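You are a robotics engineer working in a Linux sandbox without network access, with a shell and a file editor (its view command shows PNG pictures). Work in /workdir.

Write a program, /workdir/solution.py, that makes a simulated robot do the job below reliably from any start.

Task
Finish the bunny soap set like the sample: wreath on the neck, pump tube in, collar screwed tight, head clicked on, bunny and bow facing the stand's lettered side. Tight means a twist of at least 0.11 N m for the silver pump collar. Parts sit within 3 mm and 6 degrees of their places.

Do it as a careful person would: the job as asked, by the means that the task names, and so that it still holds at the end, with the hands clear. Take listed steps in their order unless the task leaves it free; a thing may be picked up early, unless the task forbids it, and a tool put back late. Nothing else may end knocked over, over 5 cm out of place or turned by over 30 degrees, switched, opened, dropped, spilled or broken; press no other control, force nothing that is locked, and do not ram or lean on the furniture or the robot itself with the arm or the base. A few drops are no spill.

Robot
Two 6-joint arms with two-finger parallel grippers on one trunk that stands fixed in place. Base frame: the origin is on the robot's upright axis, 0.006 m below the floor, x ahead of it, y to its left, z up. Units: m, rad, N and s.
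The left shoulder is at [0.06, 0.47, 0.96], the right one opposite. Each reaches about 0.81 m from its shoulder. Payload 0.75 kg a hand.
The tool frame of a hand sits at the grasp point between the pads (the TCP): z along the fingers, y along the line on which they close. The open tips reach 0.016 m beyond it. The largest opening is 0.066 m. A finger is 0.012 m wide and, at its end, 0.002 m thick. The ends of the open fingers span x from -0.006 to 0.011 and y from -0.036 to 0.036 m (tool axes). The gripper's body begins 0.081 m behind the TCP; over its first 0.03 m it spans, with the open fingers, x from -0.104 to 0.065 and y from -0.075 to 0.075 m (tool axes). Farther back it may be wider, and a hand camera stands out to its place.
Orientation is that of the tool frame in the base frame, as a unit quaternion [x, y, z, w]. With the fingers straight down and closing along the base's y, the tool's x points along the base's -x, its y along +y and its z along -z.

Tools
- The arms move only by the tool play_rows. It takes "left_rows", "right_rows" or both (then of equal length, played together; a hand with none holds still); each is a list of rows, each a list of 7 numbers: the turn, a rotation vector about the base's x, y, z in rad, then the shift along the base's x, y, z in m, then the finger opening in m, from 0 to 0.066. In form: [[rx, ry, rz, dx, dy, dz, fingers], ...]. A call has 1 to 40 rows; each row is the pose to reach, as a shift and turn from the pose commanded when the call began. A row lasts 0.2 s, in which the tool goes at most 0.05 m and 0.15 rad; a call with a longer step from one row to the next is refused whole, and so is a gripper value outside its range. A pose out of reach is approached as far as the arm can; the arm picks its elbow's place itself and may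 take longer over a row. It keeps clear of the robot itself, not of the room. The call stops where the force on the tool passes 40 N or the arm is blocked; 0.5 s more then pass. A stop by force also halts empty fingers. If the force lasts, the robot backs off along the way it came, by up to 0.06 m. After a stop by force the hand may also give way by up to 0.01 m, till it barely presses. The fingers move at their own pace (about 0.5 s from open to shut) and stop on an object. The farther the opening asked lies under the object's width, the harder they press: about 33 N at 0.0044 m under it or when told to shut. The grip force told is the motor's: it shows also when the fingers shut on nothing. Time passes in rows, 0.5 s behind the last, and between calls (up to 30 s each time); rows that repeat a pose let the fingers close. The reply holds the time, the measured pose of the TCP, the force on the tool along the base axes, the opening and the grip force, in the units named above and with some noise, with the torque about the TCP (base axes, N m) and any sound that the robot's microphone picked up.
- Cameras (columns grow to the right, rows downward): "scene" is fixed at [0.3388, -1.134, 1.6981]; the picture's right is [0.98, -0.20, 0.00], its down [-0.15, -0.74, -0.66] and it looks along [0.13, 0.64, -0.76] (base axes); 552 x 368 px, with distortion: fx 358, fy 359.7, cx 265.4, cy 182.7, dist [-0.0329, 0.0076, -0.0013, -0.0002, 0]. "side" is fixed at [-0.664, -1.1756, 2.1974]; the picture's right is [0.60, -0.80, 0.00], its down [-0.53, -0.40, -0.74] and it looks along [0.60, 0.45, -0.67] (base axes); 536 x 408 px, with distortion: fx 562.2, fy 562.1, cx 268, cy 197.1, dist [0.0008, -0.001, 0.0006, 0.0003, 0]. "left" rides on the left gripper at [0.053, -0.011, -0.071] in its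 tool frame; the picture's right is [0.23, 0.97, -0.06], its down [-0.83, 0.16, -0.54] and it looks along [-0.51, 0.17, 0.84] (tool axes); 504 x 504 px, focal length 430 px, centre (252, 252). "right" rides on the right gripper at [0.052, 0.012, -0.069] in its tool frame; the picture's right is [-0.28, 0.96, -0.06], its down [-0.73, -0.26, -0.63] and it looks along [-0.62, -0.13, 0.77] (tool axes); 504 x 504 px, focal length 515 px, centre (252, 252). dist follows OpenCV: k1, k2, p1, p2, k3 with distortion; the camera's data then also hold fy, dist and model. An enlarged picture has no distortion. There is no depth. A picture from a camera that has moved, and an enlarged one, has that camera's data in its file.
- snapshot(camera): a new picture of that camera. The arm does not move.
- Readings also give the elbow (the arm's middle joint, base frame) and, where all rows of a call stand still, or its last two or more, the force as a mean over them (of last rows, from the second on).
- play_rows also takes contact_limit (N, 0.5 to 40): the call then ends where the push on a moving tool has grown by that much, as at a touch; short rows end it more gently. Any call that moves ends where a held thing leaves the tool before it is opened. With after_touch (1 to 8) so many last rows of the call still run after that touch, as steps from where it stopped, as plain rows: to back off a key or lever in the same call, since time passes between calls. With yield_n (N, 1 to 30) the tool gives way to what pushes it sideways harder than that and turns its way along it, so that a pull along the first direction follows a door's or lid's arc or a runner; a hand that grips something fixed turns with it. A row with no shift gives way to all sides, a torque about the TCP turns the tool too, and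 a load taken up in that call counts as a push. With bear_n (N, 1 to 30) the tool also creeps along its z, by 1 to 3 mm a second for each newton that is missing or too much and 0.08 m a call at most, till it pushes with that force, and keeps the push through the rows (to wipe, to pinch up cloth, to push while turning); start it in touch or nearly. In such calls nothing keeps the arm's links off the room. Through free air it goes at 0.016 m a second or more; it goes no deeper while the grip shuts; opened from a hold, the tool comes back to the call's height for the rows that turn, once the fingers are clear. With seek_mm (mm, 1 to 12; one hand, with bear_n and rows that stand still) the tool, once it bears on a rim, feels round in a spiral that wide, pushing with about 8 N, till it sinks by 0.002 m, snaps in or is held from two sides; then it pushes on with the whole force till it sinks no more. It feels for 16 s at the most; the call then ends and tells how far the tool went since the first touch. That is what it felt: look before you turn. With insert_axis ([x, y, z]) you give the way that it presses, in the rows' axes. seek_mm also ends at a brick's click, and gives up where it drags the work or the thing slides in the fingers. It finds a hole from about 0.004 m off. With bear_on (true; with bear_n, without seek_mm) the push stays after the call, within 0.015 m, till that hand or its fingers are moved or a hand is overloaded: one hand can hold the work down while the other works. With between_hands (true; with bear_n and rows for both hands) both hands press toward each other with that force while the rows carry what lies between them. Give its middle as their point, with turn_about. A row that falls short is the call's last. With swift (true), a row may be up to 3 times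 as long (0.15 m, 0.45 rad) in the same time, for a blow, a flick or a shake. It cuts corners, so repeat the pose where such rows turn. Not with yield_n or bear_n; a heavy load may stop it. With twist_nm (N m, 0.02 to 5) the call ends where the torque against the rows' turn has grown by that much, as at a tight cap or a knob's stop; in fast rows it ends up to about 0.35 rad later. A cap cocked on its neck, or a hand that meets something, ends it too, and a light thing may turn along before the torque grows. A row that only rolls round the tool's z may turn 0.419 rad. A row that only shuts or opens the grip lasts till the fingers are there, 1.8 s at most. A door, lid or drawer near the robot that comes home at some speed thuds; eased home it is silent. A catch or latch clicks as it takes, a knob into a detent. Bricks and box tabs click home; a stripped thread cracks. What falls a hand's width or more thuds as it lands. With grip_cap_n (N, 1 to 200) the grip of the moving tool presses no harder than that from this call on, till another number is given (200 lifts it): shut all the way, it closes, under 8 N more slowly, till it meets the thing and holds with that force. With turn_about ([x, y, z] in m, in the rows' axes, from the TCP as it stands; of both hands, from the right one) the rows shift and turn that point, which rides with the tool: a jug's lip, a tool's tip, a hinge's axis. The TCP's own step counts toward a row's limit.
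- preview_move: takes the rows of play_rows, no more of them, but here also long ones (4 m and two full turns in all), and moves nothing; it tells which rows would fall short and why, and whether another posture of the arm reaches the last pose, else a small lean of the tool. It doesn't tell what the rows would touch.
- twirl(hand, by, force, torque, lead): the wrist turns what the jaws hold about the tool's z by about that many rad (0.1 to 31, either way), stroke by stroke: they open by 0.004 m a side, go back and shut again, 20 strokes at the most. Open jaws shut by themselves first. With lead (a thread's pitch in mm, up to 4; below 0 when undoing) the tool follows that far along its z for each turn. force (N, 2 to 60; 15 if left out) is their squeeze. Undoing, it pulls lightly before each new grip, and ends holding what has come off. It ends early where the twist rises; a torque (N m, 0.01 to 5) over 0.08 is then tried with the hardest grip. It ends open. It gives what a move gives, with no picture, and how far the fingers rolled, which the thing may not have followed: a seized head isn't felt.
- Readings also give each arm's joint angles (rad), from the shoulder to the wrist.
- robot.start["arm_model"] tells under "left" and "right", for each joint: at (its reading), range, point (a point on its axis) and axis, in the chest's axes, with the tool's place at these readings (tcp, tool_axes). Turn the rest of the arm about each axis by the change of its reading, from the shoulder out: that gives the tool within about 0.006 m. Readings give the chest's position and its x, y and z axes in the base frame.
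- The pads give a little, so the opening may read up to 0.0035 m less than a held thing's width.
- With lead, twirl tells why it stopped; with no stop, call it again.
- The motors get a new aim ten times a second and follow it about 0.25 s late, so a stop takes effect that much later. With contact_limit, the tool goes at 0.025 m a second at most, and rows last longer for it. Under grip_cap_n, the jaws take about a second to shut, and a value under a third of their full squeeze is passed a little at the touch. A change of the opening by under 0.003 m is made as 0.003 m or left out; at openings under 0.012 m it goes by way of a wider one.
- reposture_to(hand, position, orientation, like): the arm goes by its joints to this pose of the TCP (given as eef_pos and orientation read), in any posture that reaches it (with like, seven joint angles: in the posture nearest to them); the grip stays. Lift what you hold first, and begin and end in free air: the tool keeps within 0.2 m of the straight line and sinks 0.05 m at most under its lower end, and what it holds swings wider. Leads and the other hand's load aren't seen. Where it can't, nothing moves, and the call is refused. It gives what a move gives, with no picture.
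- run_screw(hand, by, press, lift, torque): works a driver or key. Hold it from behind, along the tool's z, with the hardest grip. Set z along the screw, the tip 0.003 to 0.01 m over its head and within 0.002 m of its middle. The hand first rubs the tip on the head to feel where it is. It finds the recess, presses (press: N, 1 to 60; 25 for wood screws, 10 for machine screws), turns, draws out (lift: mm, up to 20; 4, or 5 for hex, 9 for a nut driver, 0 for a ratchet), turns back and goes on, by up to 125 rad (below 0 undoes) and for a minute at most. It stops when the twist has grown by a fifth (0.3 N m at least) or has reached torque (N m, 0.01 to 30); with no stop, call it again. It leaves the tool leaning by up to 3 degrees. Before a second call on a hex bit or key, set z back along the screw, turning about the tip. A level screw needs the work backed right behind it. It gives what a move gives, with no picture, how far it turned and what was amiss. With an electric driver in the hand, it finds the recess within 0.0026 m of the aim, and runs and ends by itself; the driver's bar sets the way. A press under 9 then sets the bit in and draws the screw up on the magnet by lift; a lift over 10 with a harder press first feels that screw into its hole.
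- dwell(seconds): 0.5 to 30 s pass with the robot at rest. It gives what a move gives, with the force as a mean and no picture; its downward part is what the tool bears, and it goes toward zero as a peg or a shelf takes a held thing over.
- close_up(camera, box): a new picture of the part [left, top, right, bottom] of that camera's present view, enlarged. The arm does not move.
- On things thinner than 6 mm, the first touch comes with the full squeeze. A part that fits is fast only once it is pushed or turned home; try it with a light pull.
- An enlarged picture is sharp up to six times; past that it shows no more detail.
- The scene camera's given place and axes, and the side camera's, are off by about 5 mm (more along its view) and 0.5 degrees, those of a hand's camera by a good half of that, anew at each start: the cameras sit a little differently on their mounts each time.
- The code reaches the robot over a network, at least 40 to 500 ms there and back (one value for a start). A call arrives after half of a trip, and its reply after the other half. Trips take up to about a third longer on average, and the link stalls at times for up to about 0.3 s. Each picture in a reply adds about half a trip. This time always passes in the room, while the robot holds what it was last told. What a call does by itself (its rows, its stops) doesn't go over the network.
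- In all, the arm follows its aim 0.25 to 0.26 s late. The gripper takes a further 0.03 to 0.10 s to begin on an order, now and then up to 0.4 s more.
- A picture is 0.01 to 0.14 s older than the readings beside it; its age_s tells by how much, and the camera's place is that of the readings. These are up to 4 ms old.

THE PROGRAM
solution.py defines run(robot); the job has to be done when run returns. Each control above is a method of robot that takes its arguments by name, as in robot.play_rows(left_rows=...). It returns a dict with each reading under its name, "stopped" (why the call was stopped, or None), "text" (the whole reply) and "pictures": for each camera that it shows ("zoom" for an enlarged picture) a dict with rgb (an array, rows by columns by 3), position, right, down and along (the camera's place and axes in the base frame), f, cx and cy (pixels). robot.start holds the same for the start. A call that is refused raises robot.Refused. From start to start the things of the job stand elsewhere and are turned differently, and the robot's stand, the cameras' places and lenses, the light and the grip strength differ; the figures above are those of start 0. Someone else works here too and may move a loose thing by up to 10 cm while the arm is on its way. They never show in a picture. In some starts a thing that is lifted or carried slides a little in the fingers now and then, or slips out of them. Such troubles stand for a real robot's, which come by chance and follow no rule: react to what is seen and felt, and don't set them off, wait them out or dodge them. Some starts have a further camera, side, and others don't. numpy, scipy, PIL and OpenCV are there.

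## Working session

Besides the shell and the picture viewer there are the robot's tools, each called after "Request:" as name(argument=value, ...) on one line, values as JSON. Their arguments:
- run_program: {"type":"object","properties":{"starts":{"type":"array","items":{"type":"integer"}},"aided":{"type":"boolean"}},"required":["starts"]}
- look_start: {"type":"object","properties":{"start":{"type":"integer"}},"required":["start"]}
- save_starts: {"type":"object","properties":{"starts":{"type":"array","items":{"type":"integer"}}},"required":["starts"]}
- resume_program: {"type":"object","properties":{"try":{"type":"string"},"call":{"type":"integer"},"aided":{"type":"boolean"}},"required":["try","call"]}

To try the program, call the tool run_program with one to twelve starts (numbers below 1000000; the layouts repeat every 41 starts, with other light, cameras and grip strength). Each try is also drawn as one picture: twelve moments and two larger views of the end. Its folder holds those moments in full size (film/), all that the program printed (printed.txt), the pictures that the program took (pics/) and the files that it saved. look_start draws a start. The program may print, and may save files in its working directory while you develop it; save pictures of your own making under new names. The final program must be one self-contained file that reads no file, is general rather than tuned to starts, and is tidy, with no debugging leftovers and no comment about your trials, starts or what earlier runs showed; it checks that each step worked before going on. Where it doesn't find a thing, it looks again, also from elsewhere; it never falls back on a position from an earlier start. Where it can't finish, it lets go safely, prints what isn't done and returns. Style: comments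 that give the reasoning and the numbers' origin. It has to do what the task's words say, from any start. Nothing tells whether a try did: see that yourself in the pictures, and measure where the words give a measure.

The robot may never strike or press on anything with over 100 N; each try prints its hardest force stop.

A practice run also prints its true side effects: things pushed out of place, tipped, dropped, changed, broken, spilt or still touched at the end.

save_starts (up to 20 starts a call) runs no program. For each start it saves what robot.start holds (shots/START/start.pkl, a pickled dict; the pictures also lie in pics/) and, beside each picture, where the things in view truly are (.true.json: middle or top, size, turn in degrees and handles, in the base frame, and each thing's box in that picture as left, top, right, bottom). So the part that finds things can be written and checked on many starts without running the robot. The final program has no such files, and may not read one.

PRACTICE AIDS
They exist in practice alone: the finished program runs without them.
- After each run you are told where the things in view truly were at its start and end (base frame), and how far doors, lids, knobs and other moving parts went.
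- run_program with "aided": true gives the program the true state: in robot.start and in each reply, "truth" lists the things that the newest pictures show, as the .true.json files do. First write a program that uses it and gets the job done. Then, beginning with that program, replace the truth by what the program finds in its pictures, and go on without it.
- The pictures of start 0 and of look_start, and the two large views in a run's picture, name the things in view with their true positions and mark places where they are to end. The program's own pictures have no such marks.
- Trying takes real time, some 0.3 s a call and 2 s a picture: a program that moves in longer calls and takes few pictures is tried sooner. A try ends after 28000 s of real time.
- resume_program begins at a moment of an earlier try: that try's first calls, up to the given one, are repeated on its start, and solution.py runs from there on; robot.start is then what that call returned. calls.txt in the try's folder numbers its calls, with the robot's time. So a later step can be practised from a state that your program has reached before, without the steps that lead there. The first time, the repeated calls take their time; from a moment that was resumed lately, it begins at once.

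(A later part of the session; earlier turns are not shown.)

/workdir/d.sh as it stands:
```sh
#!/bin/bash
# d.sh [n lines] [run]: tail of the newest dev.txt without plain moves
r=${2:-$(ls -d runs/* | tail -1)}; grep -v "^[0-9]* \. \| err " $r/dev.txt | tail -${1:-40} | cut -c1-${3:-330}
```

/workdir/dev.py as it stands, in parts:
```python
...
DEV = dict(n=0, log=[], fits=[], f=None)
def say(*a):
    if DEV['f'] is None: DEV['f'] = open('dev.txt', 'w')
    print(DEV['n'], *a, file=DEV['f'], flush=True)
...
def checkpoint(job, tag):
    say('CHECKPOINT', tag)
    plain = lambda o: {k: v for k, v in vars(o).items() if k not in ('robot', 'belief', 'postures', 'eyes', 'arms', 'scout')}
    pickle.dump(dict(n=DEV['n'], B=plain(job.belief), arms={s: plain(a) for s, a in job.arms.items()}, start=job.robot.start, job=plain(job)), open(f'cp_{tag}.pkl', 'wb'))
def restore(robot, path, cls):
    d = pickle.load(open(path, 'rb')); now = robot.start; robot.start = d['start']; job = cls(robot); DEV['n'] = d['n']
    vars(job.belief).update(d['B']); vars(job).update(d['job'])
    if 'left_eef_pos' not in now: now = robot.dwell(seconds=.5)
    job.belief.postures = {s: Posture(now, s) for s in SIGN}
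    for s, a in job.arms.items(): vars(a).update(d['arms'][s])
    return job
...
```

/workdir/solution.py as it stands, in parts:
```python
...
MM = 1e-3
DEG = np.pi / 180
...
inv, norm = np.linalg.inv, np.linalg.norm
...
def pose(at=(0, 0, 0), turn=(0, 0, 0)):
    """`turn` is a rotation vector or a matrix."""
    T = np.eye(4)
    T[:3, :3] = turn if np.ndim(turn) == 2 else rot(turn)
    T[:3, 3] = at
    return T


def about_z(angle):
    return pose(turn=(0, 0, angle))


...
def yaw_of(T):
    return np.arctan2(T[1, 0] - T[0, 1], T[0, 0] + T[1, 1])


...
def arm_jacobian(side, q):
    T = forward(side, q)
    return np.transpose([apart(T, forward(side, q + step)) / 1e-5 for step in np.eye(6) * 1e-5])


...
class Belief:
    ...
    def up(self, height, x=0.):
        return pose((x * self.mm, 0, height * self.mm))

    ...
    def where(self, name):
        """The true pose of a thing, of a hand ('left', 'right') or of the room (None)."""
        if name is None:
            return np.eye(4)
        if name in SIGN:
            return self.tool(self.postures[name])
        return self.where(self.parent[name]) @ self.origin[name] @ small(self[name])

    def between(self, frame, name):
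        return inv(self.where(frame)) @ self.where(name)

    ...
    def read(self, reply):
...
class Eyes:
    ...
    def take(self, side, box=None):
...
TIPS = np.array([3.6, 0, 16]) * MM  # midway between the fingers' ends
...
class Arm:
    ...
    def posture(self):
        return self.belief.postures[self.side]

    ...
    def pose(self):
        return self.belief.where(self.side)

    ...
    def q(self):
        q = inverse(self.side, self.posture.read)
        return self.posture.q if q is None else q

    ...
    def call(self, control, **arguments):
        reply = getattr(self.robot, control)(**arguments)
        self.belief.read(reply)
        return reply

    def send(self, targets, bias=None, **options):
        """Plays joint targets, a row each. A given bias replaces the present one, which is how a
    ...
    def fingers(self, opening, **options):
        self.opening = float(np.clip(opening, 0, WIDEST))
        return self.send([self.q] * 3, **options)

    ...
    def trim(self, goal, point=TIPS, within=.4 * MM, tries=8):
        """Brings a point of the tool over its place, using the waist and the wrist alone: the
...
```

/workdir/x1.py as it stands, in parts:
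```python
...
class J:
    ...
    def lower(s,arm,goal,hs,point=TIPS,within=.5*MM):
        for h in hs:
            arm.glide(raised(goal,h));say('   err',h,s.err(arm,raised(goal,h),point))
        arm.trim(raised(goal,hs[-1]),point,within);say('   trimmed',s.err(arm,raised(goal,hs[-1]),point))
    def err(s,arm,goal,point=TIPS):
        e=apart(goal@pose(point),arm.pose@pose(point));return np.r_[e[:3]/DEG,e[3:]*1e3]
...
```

```bash
cd /workdir && cat >> x1.py <<'E'
    def press(s,arm,goal,force,point=TIPS,step=4):
        K=np.array([130,200,180,35,55,20.])
        for k in range(14):
            f=arm.posture.force[2]
            if f>force: break
            Jc=arm_jacobian(arm.side,arm.q);r=arm.send([arm.q+Jc.T@[0,0,0,0,0,-step]/K]);say('press',s.err(arm,goal,point),arm.posture.force)
            if not norm(s.err(arm,goal,point)[3:5])<.7: arm.trim(goal,point,.7*MM,3);say('  trim',s.err(arm,goal,point),arm.posture.force)
    def roll(s,arm,angle,n,**o):
        z=arm.posture.read[:3,2]
        return arm.call('play_rows',**{arm.side+'_rows':[[*(z*angle*k/n).tolist(),0,0,0,arm.opening] for k in range(1,n+1)]},**o)
E
cat > x4.py <<'E'
@harness
def run(robot):
    j=restore(robot,'/workdir/runs/011_start13/cp_collar0.pkl',J);B=j.belief;arm=j.arms['left']
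    T=B.where('collar');goal=pose(B.where('bottle')[:3,3])@B.up(120.5)@about_z(yaw_of(T))@B.between('collar','left');pt=B.between('left','collar')[:3,3]
    j.lower(arm,goal,[.006,.003,.0005],pt);arm.fingers(0,grip_cap_n=200)
    for k in range(22):
        goal=pose(goal[:3,3],arm.pose[:3,:3]);j.press(arm,goal,8 if k<6 else 22,np.zeros(3))
        j.roll(arm,.3 if k<7 else .12,2);arm.trim(pose(goal[:3,3],arm.pose[:3,:3]),np.zeros(3),.8*MM,2);r=arm.call('dwell',seconds=.5);j.eyes.take('left')
        t={t['name'].split()[-1]:t for t in DEV['truth']};say('ROLL',k,round(arm.q[5]/DEG),arm.posture.force,arm.posture.torque[2],[(t[n]['yaw'],t[n]['tilt']) for n in('bottle','collar')],t['collar']['foot_top_z'])
    checkpoint(j,'collar2')
E
cat src/[a-f]_*.py dev.py x1.py x4.py > solution.py; grep -c . runs/011_start13/calls.txt; tail -2 runs/011_start13/calls.txt
```

```text
151
150 248.5 s twirl
151 248.7 s snapshot
```

Request:
resume_program(try="011_start13", call=140, aided=true)

```text
start 13: the program ran to its end; ended at 267 s after 118 calls; force stops 0; side effects: set wreath is still touched; set collar is still touched; picture: runs/012_start13/film.png
truly, at the start (base frame, m): marble soap stand middle [0.42, -0.046, 0.765], turned -151.0 degrees; small bunny bottle middle [0.393, 0.101, 0.819], turned 38.0 degrees; paper rose wreath middle [0.292, 0.118, 0.763], turned -147.0 degrees; white pump tube middle [0.341, 0.226, 0.837], turned 179.0 degrees; purple satin bow middle [0.282, 0.043, 0.764], turned -13.0 degrees; oval guest soap middle [0.274, -0.263, 0.767], turned -90.0 degrees; silver pump collar middle [0.228, 0.069, 0.765], turned 33.0 degrees; silver pump head middle [0.287, -0.102, 0.766], turned -59.0 degrees; tall pump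 holder middle [0.341, 0.226, 0.816], turned -97.0 degrees; sample soap set middle [0.357, -0.211, 0.856], turned -92.0 degrees; sealed sequin box middle [0.453, 0.281, 0.772], turned -70.0 degrees; glitter jar lid middle [0.384, 0.448, 0.878], turned -129.0 degrees; black plastic tray middle [0.453, 0.281, 0.763], turned -70.0 degrees; scalloped paper plate middle [0.545, 0.122, 0.806], turned -68.0 degrees; wrapped napkin pack middle [0.571, 0.13, 0.803], turned -67.0 degrees; paint bottle cap middle [0.53, 0.446, 0.991], turned -22.0 degrees
truly, at the end (base frame, m): marble soap stand middle [0.42, -0.046, 0.765], turned -151.0 degrees; small bunny bottle middle [0.393, 0.1, 0.82], turned 30.0 degrees; paper rose wreath middle [0.392, 0.099, 0.867], turned -138.0 degrees; white pump tube middle [0.393, 0.099, 0.844], turned 168.0 degrees; purple satin bow middle [0.282, 0.043, 0.764], turned -13.0 degrees; oval guest soap middle [0.274, -0.263, 0.767], turned -90.0 degrees; silver pump collar middle [0.391, 0.098, 0.883], turned -24.0 degrees; silver pump head middle [0.287, -0.102, 0.766], turned -59.0 degrees; tall pump holder middle [0.341, 0.226, 0.816], turned -97.0 degrees; scalloped paper plate middle [0.545, 0.122, 0.806], turned -68.0 degrees; wrapped napkin pack middle [0.571, 0.13, 0.803], turned -67.0 degrees; sealed sequin box middle [0.453, 0.281, 0.772], turned -70.0 degrees; black plastic tray middle [0.453, 0.281, 0.763], turned -70.0 degrees; gel pen cap middle [0.604, 0.078, 0.763], turned 91.0 degrees; sample soap set middle [0.357, -0.211, 0.856], turned -92.0 degrees; flat paintbrush middle [0.534, -0.144, 0.761], turned -2.0 degrees
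truly, parts that move: white craft case lid turns from 0 (shut) to 105 (open) degrees: -0 at the start, -0 to -0 on the way, -0 at the end
```

```bash
cd /workdir && ./d.sh 200 | grep -v "seconds': 0.5} $"
```

```text
151    trimmed [-0.2  0.1 -0.  -0.4 -0.5 -0.4]
153 press [ 0.   0.   0.  -0.3 -0.4 -0. ] [-1.1 -2.   8.3]
156 ROLL 0 -17 [-2.1  0.   8.4] -0.05 [(34.0, 0), (144.0, 0)] [0.876, 0.891]
159 ROLL 1 -35 [ 1.7 -3.3 12.3] 0.02 [(34.0, 0), (127.0, 0)] [0.875, 0.891]
162 ROLL 2 -52 [ 1.5 -3.4 14.1] 0.03 [(33.0, 0), (110.0, 0)] [0.875, 0.891]
165 ROLL 3 -69 [ 1.5 -3.2 12.1] -0.01 [(33.0, 0), (92.0, 0)] [0.875, 0.891]
170 ROLL 4 -86 [ 1.9 -3.1 12.3] -0.06 [(33.0, 0), (76.0, 0)] [0.875, 0.891]
175 ROLL 5 -103 [ 2.8 -2.8 11.8] 0.03 [(32.0, 0), (58.0, 0)] [0.875, 0.891]
176 press [-0.1 -0.  -0.   0.9  0.9 -1.2] [ 1.  -2.5 17.3]
179   trim [-0.1 -0.1  0.1  0.9  0.9 -1.2] [ 3.  -2.9 18.2]
180 press [-0.2 -0.2  0.1  1.   0.8 -1.3] [ 2.9 -3.4 23.5]
183   trim [-0.1 -0.1  0.1  0.6  1.  -1.3] [-2.1  2.9 17.7]
184 press [-0.1 -0.1  0.1  0.7  0.9 -1.4] [ 3.9 -3.4 25.5]
187   trim [-0.1 -0.1  0.1  0.3  0.9 -1.4] [ 1.4  1.7 25. ]
192 ROLL 6 -119 [ 3.   0.1 26.4] 0.01 [(32.0, 0), (41.0, 0)] [0.874, 0.89]
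195 ROLL 7 -126 [ 0.1  1.1 22.4] 0.04 [(32.0, 0), (34.0, 0)] [0.874, 0.89]
198 ROLL 8 -132 [ 0.8  2.1 22.5] 0.02 [(32.0, 0), (27.0, 0)] [0.874, 0.89]
201 ROLL 9 -139 [ 0.   2.  22.3] 0.0 [(32.0, 0), (20.0, 0)] [0.874, 0.89]
204 ROLL 10 -145 [ 0.6  0.2 22.7] 0.03 [(32.0, 0), (13.0, 0)] [0.874, 0.89]
209 ROLL 11 -152 [ 4.7 -4.9 24.7] 0.05 [(31.0, 0), (6.0, 0)] [0.874, 0.89]
214 ROLL 12 -158 [-0.2  0.1 20.9] -0.03 [(31.0, 0), (-1.0, 1)] [0.874, 0.89]
215 press [-0.  -0.1 -0.1 -0.6 -0.2 -3.6] [ 1.9 -1.  26.9]
218 ROLL 13 -165 [ 3.7 -2.8 27.5] 0.06 [(31.0, 0), (-8.0, 0)] [0.874, 0.89]
223 ROLL 14 -172 [ 1.  -0.8 25.4] 0.04 [(31.0, 0), (-15.0, 0)] [0.874, 0.89]
228 ROLL 15 -175 [ 0.7 -1.6 26. ] -0.03 [(31.0, 0), (-19.0, 0)] [0.874, 0.89]
229 ! l [390.5  96.1 888.5] F 1 -1 24 T 0.04 o 31.7 29  {'left hand out of reach, approached as far as the arm can': 'row 1 (row 1: joint 6 at its end (1 is at the shoulder); short by 0.001 m and 0.052 rad)'}
233 ROLL 16 -175 [-0.9  0.3 23.7] 0.05 [(31.0, 0), (-20.0, 0)] [0.874, 0.89]
234 ! l [390.5  95.9 887.8] F 2 -3 26 T 0.05 o 31.6 29  {'left hand out of reach, approached as far as the arm can': 'row 2 (row 2: joint 6 at its end (1 is at the shoulder); short by 0.002 m and 0.105 rad)'}
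238 ROLL 17 -175 [ 1.2 -2.3 24.7] 0.03 [(31.0, 1), (-21.0, 1)] [0.874, 0.89]
239 ! l [389.6  93.4 887.9] F 2 -2 27 T 0.02 o 31.7 29  {'left hand out of reach, approached as far as the arm can': 'row 2 (row 2: joint 6 at its end (1 is at the shoulder); short by 0.002 m and 0.105 rad)'}
243 ROLL 18 -175 [-0.2 -1.4 23.4] 0.04 [(30.0, 1), (-23.0, 1)] [0.874, 0.89]
244 ! l [387.6  93.8 887.7] F 1 -4 27 T 0.08 o 31.7 29  {'left hand out of reach, approached as far as the arm can': 'row 1 (row 1: joint 6 at its end (1 is at the shoulder); short by 0.001 m and 0.052 rad)'}
248 ROLL 19 -175 [-1.6 -3.1 22.9] 0.06 [(30.0, 2), (-23.0, 2)] [0.874, 0.891]
249 ! l [387.4  93.6 887.8] F -1 -3 23 T 0.07 o 31.6 29  {'left hand out of reach, approached as far as the arm can': 'row 1 (row 1: joint 6 at its end (1 is at the shoulder); short by 0.001 m and 0.052 rad)'}
253 ROLL 20 -175 [ 1.7 -9.2 27.5] 0.05 [(30.0, 3), (-24.0, 3)] [0.874, 0.891]
254 ! l [387.2  92.4 887.9] F 2 -10 27 T 0.04 o 31.6 29  {'left hand out of reach, approached as far as the arm can': 'row 1 (row 1: joint 6 at its end (1 is at the shoulder); short by 0.001 m and 0.052 rad)'}
258 ROLL 21 -175 [-3.5 -5.2 23.1] 0.07 [(30.0, 2), (-24.0, 3)] [0.874, 0.891]
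258 CHECKPOINT collar2
258 wall 179.56376600265503 cpu 0.462033453
```

```bash
cd /workdir && ls && wc -l src/*.py
```

```text
a1.py
a10.py
a2.py
a3.py
a4.py
a5.py
a6.py
a7.py
a8.py
a9.py
ba.py
d.sh
dev.py
dist.py
e1.py
e2.py
e3.py
e4.py
e5.py
e6.py
f1.py
f2.py
f3.py
f4.py
f5.py
f6.py
fits.py
kinset.pkl
lay.py
lib.py
mock.py
mods.py
mont.py
par.json
pics
plot.py
runs
sheet.py
shots
shp.py
shp2.py
solution.py
src
start0
t1.py
v
x1.py
x2.py
x3.py
x4.py
xlib.py
  202 src/a_geom.py
  103 src/b_parts.py
   64 src/c_kin.py
  150 src/d_belief.py
  259 src/e_vision.py
  263 src/f_motion.py
 1041 total
```

```bash
cd /workdir && cat src/a_geom.py src/b_parts.py src/c_kin.py
```

```text
import itertools
from functools import cached_property

import cv2
import numpy as np
from scipy.interpolate import PchipInterpolator
from scipy.linalg import block_diag
from scipy.spatial import ConvexHull, KDTree
from scipy.spatial.transform import Rotation

MM = 1e-3
DEG = np.pi / 180
UP = np.array([0., 0., 1.])
inv, norm = np.linalg.inv, np.linalg.norm


# ----------------------------------------------------------------------------------------------
# Poses (4 x 4 matrices)
# ----------------------------------------------------------------------------------------------

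def rot(vector):
    return cv2.Rodrigues(np.array(vector, float))[0]


def rotvec(R):
    axis = np.array([R[2, 1] - R[1, 2], R[0, 2] - R[2, 0], R[1, 0] - R[0, 1]]) / 2
    sin, cos = norm(axis), (R[0, 0] + R[1, 1] + R[2, 2] - 1) / 2
    if sin < 1e-6:
        return axis if cos > 0 else cv2.Rodrigues(np.array(R[:3, :3]))[0].ravel()
    return axis * np.arctan2(sin, cos) / sin


def pose(at=(0, 0, 0), turn=(0, 0, 0)):
    """`turn` is a rotation vector or a matrix."""
    T = np.eye(4)
    T[:3, :3] = turn if np.ndim(turn) == 2 else rot(turn)
    T[:3, 3] = at
    return T


def about_z(angle):
    return pose(turn=(0, 0, angle))


def about_y(angle):
    return pose(turn=(0, angle, 0))


def raised(T, height):
    return pose(UP * height) @ T


def moved(T, points):
    return np.asarray(points) @ T[:3, :3].T + T[:3, 3]


def wrap(angle, period=2 * np.pi):
    return (angle + period / 2) % period - period / 2


def yaw_of(T):
    return np.arctan2(T[1, 0] - T[0, 1], T[0, 0] + T[1, 1])


def tilt_of(T):
    return np.arccos(np.clip(T[2, 2], -1, 1))


def unit(v):
    return v / np.maximum(norm(v, axis=-1, keepdims=True), 1e-12)


def swing(a, b):
    """The smallest rotation that takes direction a to direction b."""
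    axis = np.cross(a, b)
    return rot(unit(axis) * np.arctan2(norm(axis), np.dot(a, b)))


def apart(A, B):
    """Turn and shift that lead from pose A to pose B, in the axes both are given in."""
    return np.r_[rotvec(B[:3, :3] @ A[:3, :3].T), B[:3, 3] - A[:3, 3]]


def stepped(T, step):
    return pose(T[:3, 3] + step[3:], rot(step[:3]) @ T[:3, :3])


# ----------------------------------------------------------------------------------------------
# Shapes, in mm at nominal size: origin in the middle of the foot, z up, the front toward -y
# ----------------------------------------------------------------------------------------------

def ring(r, z, x=0., y=0., ry=None):
    t = np.linspace(0, 2 * np.pi, 73)
    return np.c_[x + r * np.cos(t), y + (ry or r) * np.sin(t), np.full(len(t), z)]


def rounded(half_x, half_y, r, z):
    t = np.linspace(0, np.pi / 2, 10)
    arcs = [np.c_[sx * (half_x - r) + r * np.cos(t + k * np.pi / 2),
                  sy * (half_y - r) + r * np.sin(t + k * np.pi / 2), np.full(len(t), z)]
            for k, (sx, sy) in enumerate([(1, 1), (-1, 1), (-1, -1), (1, -1)])]
    return np.vstack(arcs + [arcs[0][:1]])


def smooth(profile):
    r, z = np.transpose(profile)
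    fine = np.interp(np.arange(0, len(z) - .99, 1 / 3), np.arange(len(z)), z)
    return np.c_[PchipInterpolator(z, r)(fine), fine]


SKIN = 0.2  # mm: an edge lies on its solid, and must not count as hidden by it


class Turned:
    """A convex solid of revolution from (radius, height) pairs; may be bored or oval."""

    def __init__(self, profile, bore=0., oval=1., place=np.eye(4)):
        self.r, self.z = np.array(profile, float).T
        self.bore, self.oval, self.back = bore, oval, inv(place)
        self.points = moved(place, np.vstack([ring(r, z, ry=r * oval) for r, z in profile]))

    def holds(self, points):
        x, y, z = np.moveaxis(moved(self.back, points), -1, 0)
        r = np.hypot(x, y / self.oval)
        within = r < np.interp(z, self.z, self.r, 0, 0) - SKIN
        return within & (r > self.bore + SKIN) if self.bore else within


class Block:
    def __init__(self, half_x, half_y, bottom, top, r=1.):
        self.core, self.r, self.z = np.array([half_x - r, half_y - r]), r, (bottom, top)
        self.points = np.vstack([rounded(half_x, half_y, r, z) for z in self.z])

    def holds(self, points):
        out = norm(np.maximum(abs(points[..., :2]) - self.core, 0), axis=-1)
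        return (out < self.r - SKIN) & (points[..., 2] > self.z[0]) & (points[..., 2] < self.z[1])


class Hull:
    """The convex solid round some points."""

    def __init__(self, *points):
        self.points = np.vstack(points)
        self.faces = np.unique(ConvexHull(self.points).equations.round(3), axis=0)

    def holds(self, points):
        return (points @ self.faces[:, :3].T + self.faces[:, 3]).max(-1) < -SKIN


class Shape:
    """Solids (their outlines show, and they hide what is behind) and sharp edges, each with a
    weight: 1 where the contrast is dependable, less where it comes and goes with the light."""

    def __init__(self, solids, edges=()):
        self.solids = [(s, *self.sphere(s.points)) for s, _ in solids]
        self.curves = [(s.points, w, True) for s, w in solids if w]
        self.curves += [(np.array(e, float), w, False) for e, w in edges]
        self.middle, self.radius = self.sphere(np.vstack([c[0] for c in self.curves]))

    @staticmethod
    def sphere(points):
        middle = (points.min(0) + points.max(0)) / 2
        return middle, norm(points - middle, axis=1).max()

    def outline(self, eye, count):
        """About `count` points, evenly spread as seen from `eye`: places, tangents, weights."""
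        toward = unit(self.middle - eye)
        side = unit(np.cross(toward, [.31, .77, .01]))
        axes = np.c_[side, np.cross(toward, side), toward]
        paths = []
        for points, weight, is_solid in self.curves:
            seen = (points - eye) @ axes
            flat = seen[:, :2] / np.maximum(seen[:, 2:], 1.)
            order = np.arange(len(points))
            if is_solid:
                order = cv2.convexHull(np.float32(flat * 1e3), returnPoints=False).ravel()
                order = np.r_[order, order[0]]
            run = np.r_[0, np.cumsum(norm(np.diff(flat[order], axis=0), axis=1) + 1e-12)]
            paths.append((points[order], run, weight))
        step = sum(run[-1] for _, run, _ in paths) / count
        rows = []
        for points, run, weight in paths:
            at = np.arange(step / 2, run[-1], step)
            k = np.searchsorted(run, at) - 1
            tangent = points[k + 1] - points[k]
            share = (at - run[k]) / (run[k + 1] - run[k])
            rows.append(np.c_[points[k] + tangent * share[:, None], tangent, 0 * at + weight])
        rows = np.vstack(rows)
        return rows[:, :3], rows[:, 3:6], rows[:, 6]

    def hides(self, points, eye):
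        hidden = np.zeros(len(points), bool)
        ray = unit(eye - points)
        for solid, middle, radius in self.solids:
            along = np.sum((middle - points) * ray, 1)
            chord = np.sqrt(np.maximum(radius ** 2 - np.sum((middle - points) ** 2, 1) + along ** 2, 0))
            near, far = np.maximum(along - chord, .3), along + chord
            test = (far > near) & ~hidden
            if test.any():
                t = near[test, None] + (far - near)[test, None] * np.linspace(0, 1, 36) ** 1.6
                hidden[test] = solid.holds(points[test, None] + ray[test, None] * t[..., None]).any(1)
        return hidden


# ----------------------------------------------------------------------------------------------
# The parts of this kind of set. The measures are photogrammetric, in mm at nominal size; one
# common factor, found in the pictures, gives the size of the set at hand.
# ----------------------------------------------------------------------------------------------

BELLY = smooth([(18.2, 18), (23.1, 26), (26.3, 34), (28.8, 42), (29.35, 50), (28.7, 62), (27.4, 75),
                (26.6, 86)])
# The bunny's outline on the unrolled belly: mm round from the front, and height.
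BUNNY = np.array([(-10, 53), (-8, 54.4), (-5.6, 54.8), (-7.2, 59.4), (-7.6, 64.8), (-10.6, 66),
                  (-11.2, 68.4), (-9.6, 73), (-7, 76.4), (-7.4, 79.4), (-10.2, 81.2), (-9.4, 83.8),
                  (-5.4, 85.4), (.4, 84.6), (3, 87.8), (7.4, 89), (5, 85), (10.8, 83.8), (9, 82),
                  (1.8, 81.4), (2.2, 75.4), (6, 69.4), (9, 64.4), (9.6, 58.4), (11.6, 56),
                  (9.8, 52.8), (1, 52), (-10, 53)])
BOTTLE_RECESS, SOAP_RECESS = -32., 34.  # along the stand
RECESS_FLOOR, STAND_TOP, PLINTH, NECK_TOP, HOLDER_TOP = 10., 16., 12., 126., 120.


def on_belly(around, z):
    r, angle = np.interp(z, BELLY[:, 1], BELLY[:, 0]), around / 29
    return np.stack([r * np.sin(angle), -r * np.cos(angle), z], -1)


def bow_loop(side, inner_z, outer_z):
    t = np.linspace(.15, np.pi - .15, 17)
    out = np.sin(t)
    return np.c_[side * 21.05 * out, -14 - .9 * out + 6.66 * np.cos(t) * out ** .87,
                 inner_z + (outer_z - inner_z) * out]


SHAPES = {
    'bottle': Shape(
        [(Turned(smooth([(19.8, 0), (21.8, 1.5), (22.2, 4), (21.7, 7), (20.7, 10), (18, 16)])), 1),
         (Turned(BELLY), 1),
         (Turned(smooth([(24, 88), (27.1, 91), (28.1, 94), (27.1, 97), (23.2, 100), (15.3, 103)])), 1),
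         (Turned([(12.6, 103.7), (12.6, NECK_TOP)], bore=10.4), 1)],
        [(ring(12.6, NECK_TOP), .5), (ring(10.4, NECK_TOP), 1.5)]),
    'wreath': Shape(
        [(Turned([(26.5, 0), (26.5, 2)], bore=13.65), 0), (Turned([(29, 2), (29, 9)], bore=19), 0)],
        [(ring(13.65, 2), 1), (ring(13.65, 0), .3)]),
    'tube': Shape(
        [(Turned([(12.2, 0), (12.2, 2)]), 1), (Turned([(7.4, 2), (7.4, 14.5), (5.85, 16)]), .5),
         (Turned([(3.8, 16), (3.8, 36), (2.75, 37)]), 1), (Turned([(7, -28), (7, 0)]), .3),
         (Turned([(2.5, -114), (2.5, -28)]), 1)],
        [(ring(12.2, 2), .3), (ring(7.4, 14.5), .3), (ring(3.8, 36), .3)]),
    'collar': Shape(
        [(Turned([(16.56, 0), (16.56, 14.8), (15.34, 16)], bore=8), .3)],
        [(ring(8, 16), 1), (ring(15.34, 16), 1), (ring(16.56, 14.8), .3)]),
    'bow': Shape(
        [(Turned([(11.56, 0), (11.56, 9)], bore=8.1), 1)]
        + [(Hull(bow_loop(side, 8.7, 14), bow_loop(side, 4.4, .1)), .7) for side in (-1, 1)],
        [(ring(8.1, 9), 1), (ring(11.56, 9), 1)] + [(bow_loop(side, 8.7, 14), .5) for side in (-1, 1)]),
    'head': Shape(
        [(Turned([(11.1, 0), (11.1, 15.3), (9.5, 17.7)]), .2),
         (Turned([(2.55, 10), (2.55, 36)], place=pose((0, 0, 14.9), (0, 92.4 * DEG, 0))), .6)],
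        [(ring(9.5, 17.7), 1)]),
    'soap': Shape(
        [(Turned(smooth([(20, 0), (23.7, 1.5), (25.1, 4), (25, 10), (25.1, 16), (22.9, 18.5), (22, 20)]),
                 oval=.709), 1)],
        [(ring(22, 20, ry=15.6), .3)]),
    'stand': Shape(
        [(Block(70.15, 38.15, 0, STAND_TOP, 12.4), .5)],
        [(rounded(70.15, 38.15, 12.4, STAND_TOP), 1), (ring(23.3, STAND_TOP, BOTTLE_RECESS), 1),
         (ring(26.5, STAND_TOP, SOAP_RECESS, ry=19.6), 1)]),
    'holder': Shape(
        [(Block(20.1, 20.1, 4, HOLDER_TOP, .3), 1), (Block(34, 34, 0, 3.2, .3), .3)],
        [(rounded(20.1, 20.1, .3, HOLDER_TOP), .5)]),
}


def drum(r, bottom, top, x=0.):
    return x, 0, r, r, r, bottom, top


# The room that each thing takes, for keeping clear of it. Boxes with rounded corners:
# middle x, y, half length, half width, corner radius, bottom, top.
BULK = {
    'bottle': [drum(22.2, 0, 26), drum(29.3, 26, 101), drum(12.6, 101, NECK_TOP)],
    'wreath': [drum(29.5, 0, 11)],
    'tube': [drum(12.2, 0, 2), drum(7.4, -30, 16), drum(3.8, -114, 37)],
    'collar': [drum(16.7, 0, 16)],
    'bow': [drum(11.6, 0, 9), (0, -14.5, 21, 4, 4, 0, 14)],
    'head': [drum(11.1, 0, 18), (22, 0, 19, 3, 3, 10, 18)],
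    'soap': [(0, 0, 25, 17.7, 17.7, 0, 20)],
    'stand': [(0, 0, 70, 38, 12, 0, STAND_TOP)],
    'holder': [(0, 0, 20, 20, 1, 0, HOLDER_TOP), (0, 0, 34, 34, 1, 0, 4)],
    'sample': [(0, 0, 75, 43, 8, 0, 43), drum(30, 0, 165, BOTTLE_RECESS), (-17, 0, 27, 12, 12, 0, 201)],
}


def finger(side, opening, z, extra=0.):
    """A finger's cross-section at the tool's z (mm): a wedge, 10 by 1.5 mm at its tip."""
    back = (16 - z) / 30
    return [(x, side * (opening / MM / 2 + y), z)
            for x in (-1.4 - 10.5 * back - extra, 8.6 + 5.7 * back + extra)
            for y in (2.9 * back - extra, 1.5 + min(13.8 * back, 22) + extra)]


def finger_shape(opening):
    """The outer 30 mm of both fingers. Their roots only serve to hide the cut."""
    return Shape([(Hull(finger(side, opening, a, extra), finger(side, opening, b, extra)), weight)
                  for side in (-1, 1) for a, b, extra, weight in [(16, -14, 0, 1), (-13, -40, 1, 0)]])


# ----------------------------------------------------------------------------------------------
# The arms' geometry (from robot.start['arm_model'])
# ----------------------------------------------------------------------------------------------

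SIGN = {'left': -1, 'right': 1}  # the left arm counts its rolls the other way
SHOULDER = {side: np.array([.06, -sign * .47, .96]) for side, sign in SIGN.items()}
UPPER_ARM, CRANK, FOREARM, HAND = .30594, .1974, .3, .2
# The joints' ranges less a margin. The elbow and the wrist also stay clear of their straight
# positions, where a small step of the tool needs a large one of the joints.
LOWEST = np.array([-1.2, -.9, .56, -1.9, .3, -2.95])
HIGHEST = np.array([1.75, 1.19, 2.6, 1.9, 2.14, 2.95])


def links(side, q):
    """The elbow's and the wrist's place, and the tool's pose, at the joint angles q."""
    s = SIGN[side]
    out = np.array([np.cos(q[0]), s * np.sin(q[0]), 0])
    elbow = SHOULDER[side] + UPPER_ARM * (out * np.sin(q[1] + CRANK) + UP * np.cos(q[1] + CRANK))
    R = rot((0, 0, s * q[0])) @ rot((0, q[1] + q[2], 0))
    wrist = elbow + FOREARM * R[:, 2]
    R = R @ rot((0, 0, s * q[3])) @ rot((0, q[4], 0)) @ rot((0, 0, s * q[5]))
    return elbow, wrist, pose(wrist + HAND * R[:, 2], R)


def forward(side, q):
    return links(side, q)[2]


def inverse(side, T):
    """The joint angles, elbow up, that give the tool's pose T; None if it is too far."""
    s = SIGN[side]
    wrist = T[:3, 3] - HAND * T[:3, 2] - SHOULDER[side]
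    reach, heading = norm(wrist), np.arctan2(wrist[1], wrist[0])
    if not .1 < reach < UPPER_ARM + FOREARM:
        return None
    bend = np.arccos((reach ** 2 - UPPER_ARM ** 2 - FOREARM ** 2) / (2 * UPPER_ARM * FOREARM))
    lean = np.arccos(wrist[2] / reach) - np.arctan2(FOREARM * np.sin(bend), UPPER_ARM + FOREARM * np.cos(bend))
    R = (rot((0, 0, heading)) @ rot((0, lean + bend, 0))).T @ T[:3, :3]
    return np.array([s * heading, lean - CRANK, bend + CRANK, s * np.arctan2(R[1, 2], R[0, 2]),
                     tilt_of(R), s * np.arctan2(R[2, 1], -R[2, 0])])


def arm_jacobian(side, q):
    T = forward(side, q)
    return np.transpose([apart(T, forward(side, q + step)) / 1e-5 for step in np.eye(6) * 1e-5])


class Posture:
    """What a reply tells of one arm."""

    def __init__(self, reply, side):
        self.side = side
        self.q = np.delete(np.array(reply[side + '_joint angles'], float), 2)  # the third is a dummy
        self.read = pose(reply[side + '_eef_pos'], Rotation.from_quat(reply[side + '_orientation']).as_matrix())
        self.finer = inv(forward(side, self.q)) @ self.read  # the pose is read finer than the joints
        self.opening, self.squeeze = reply[side + '_opening'], reply[side + '_gripper_force']
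        self.force, self.torque = np.array(reply[side + '_contact_force']), np.array(reply[side + '_wrist_torque'])


def camera_pose(picture):
    axes = np.transpose([picture['right'], picture['down'], picture['along']])
    return pose(picture['position'], Rotation.from_matrix(axes).as_matrix())
```

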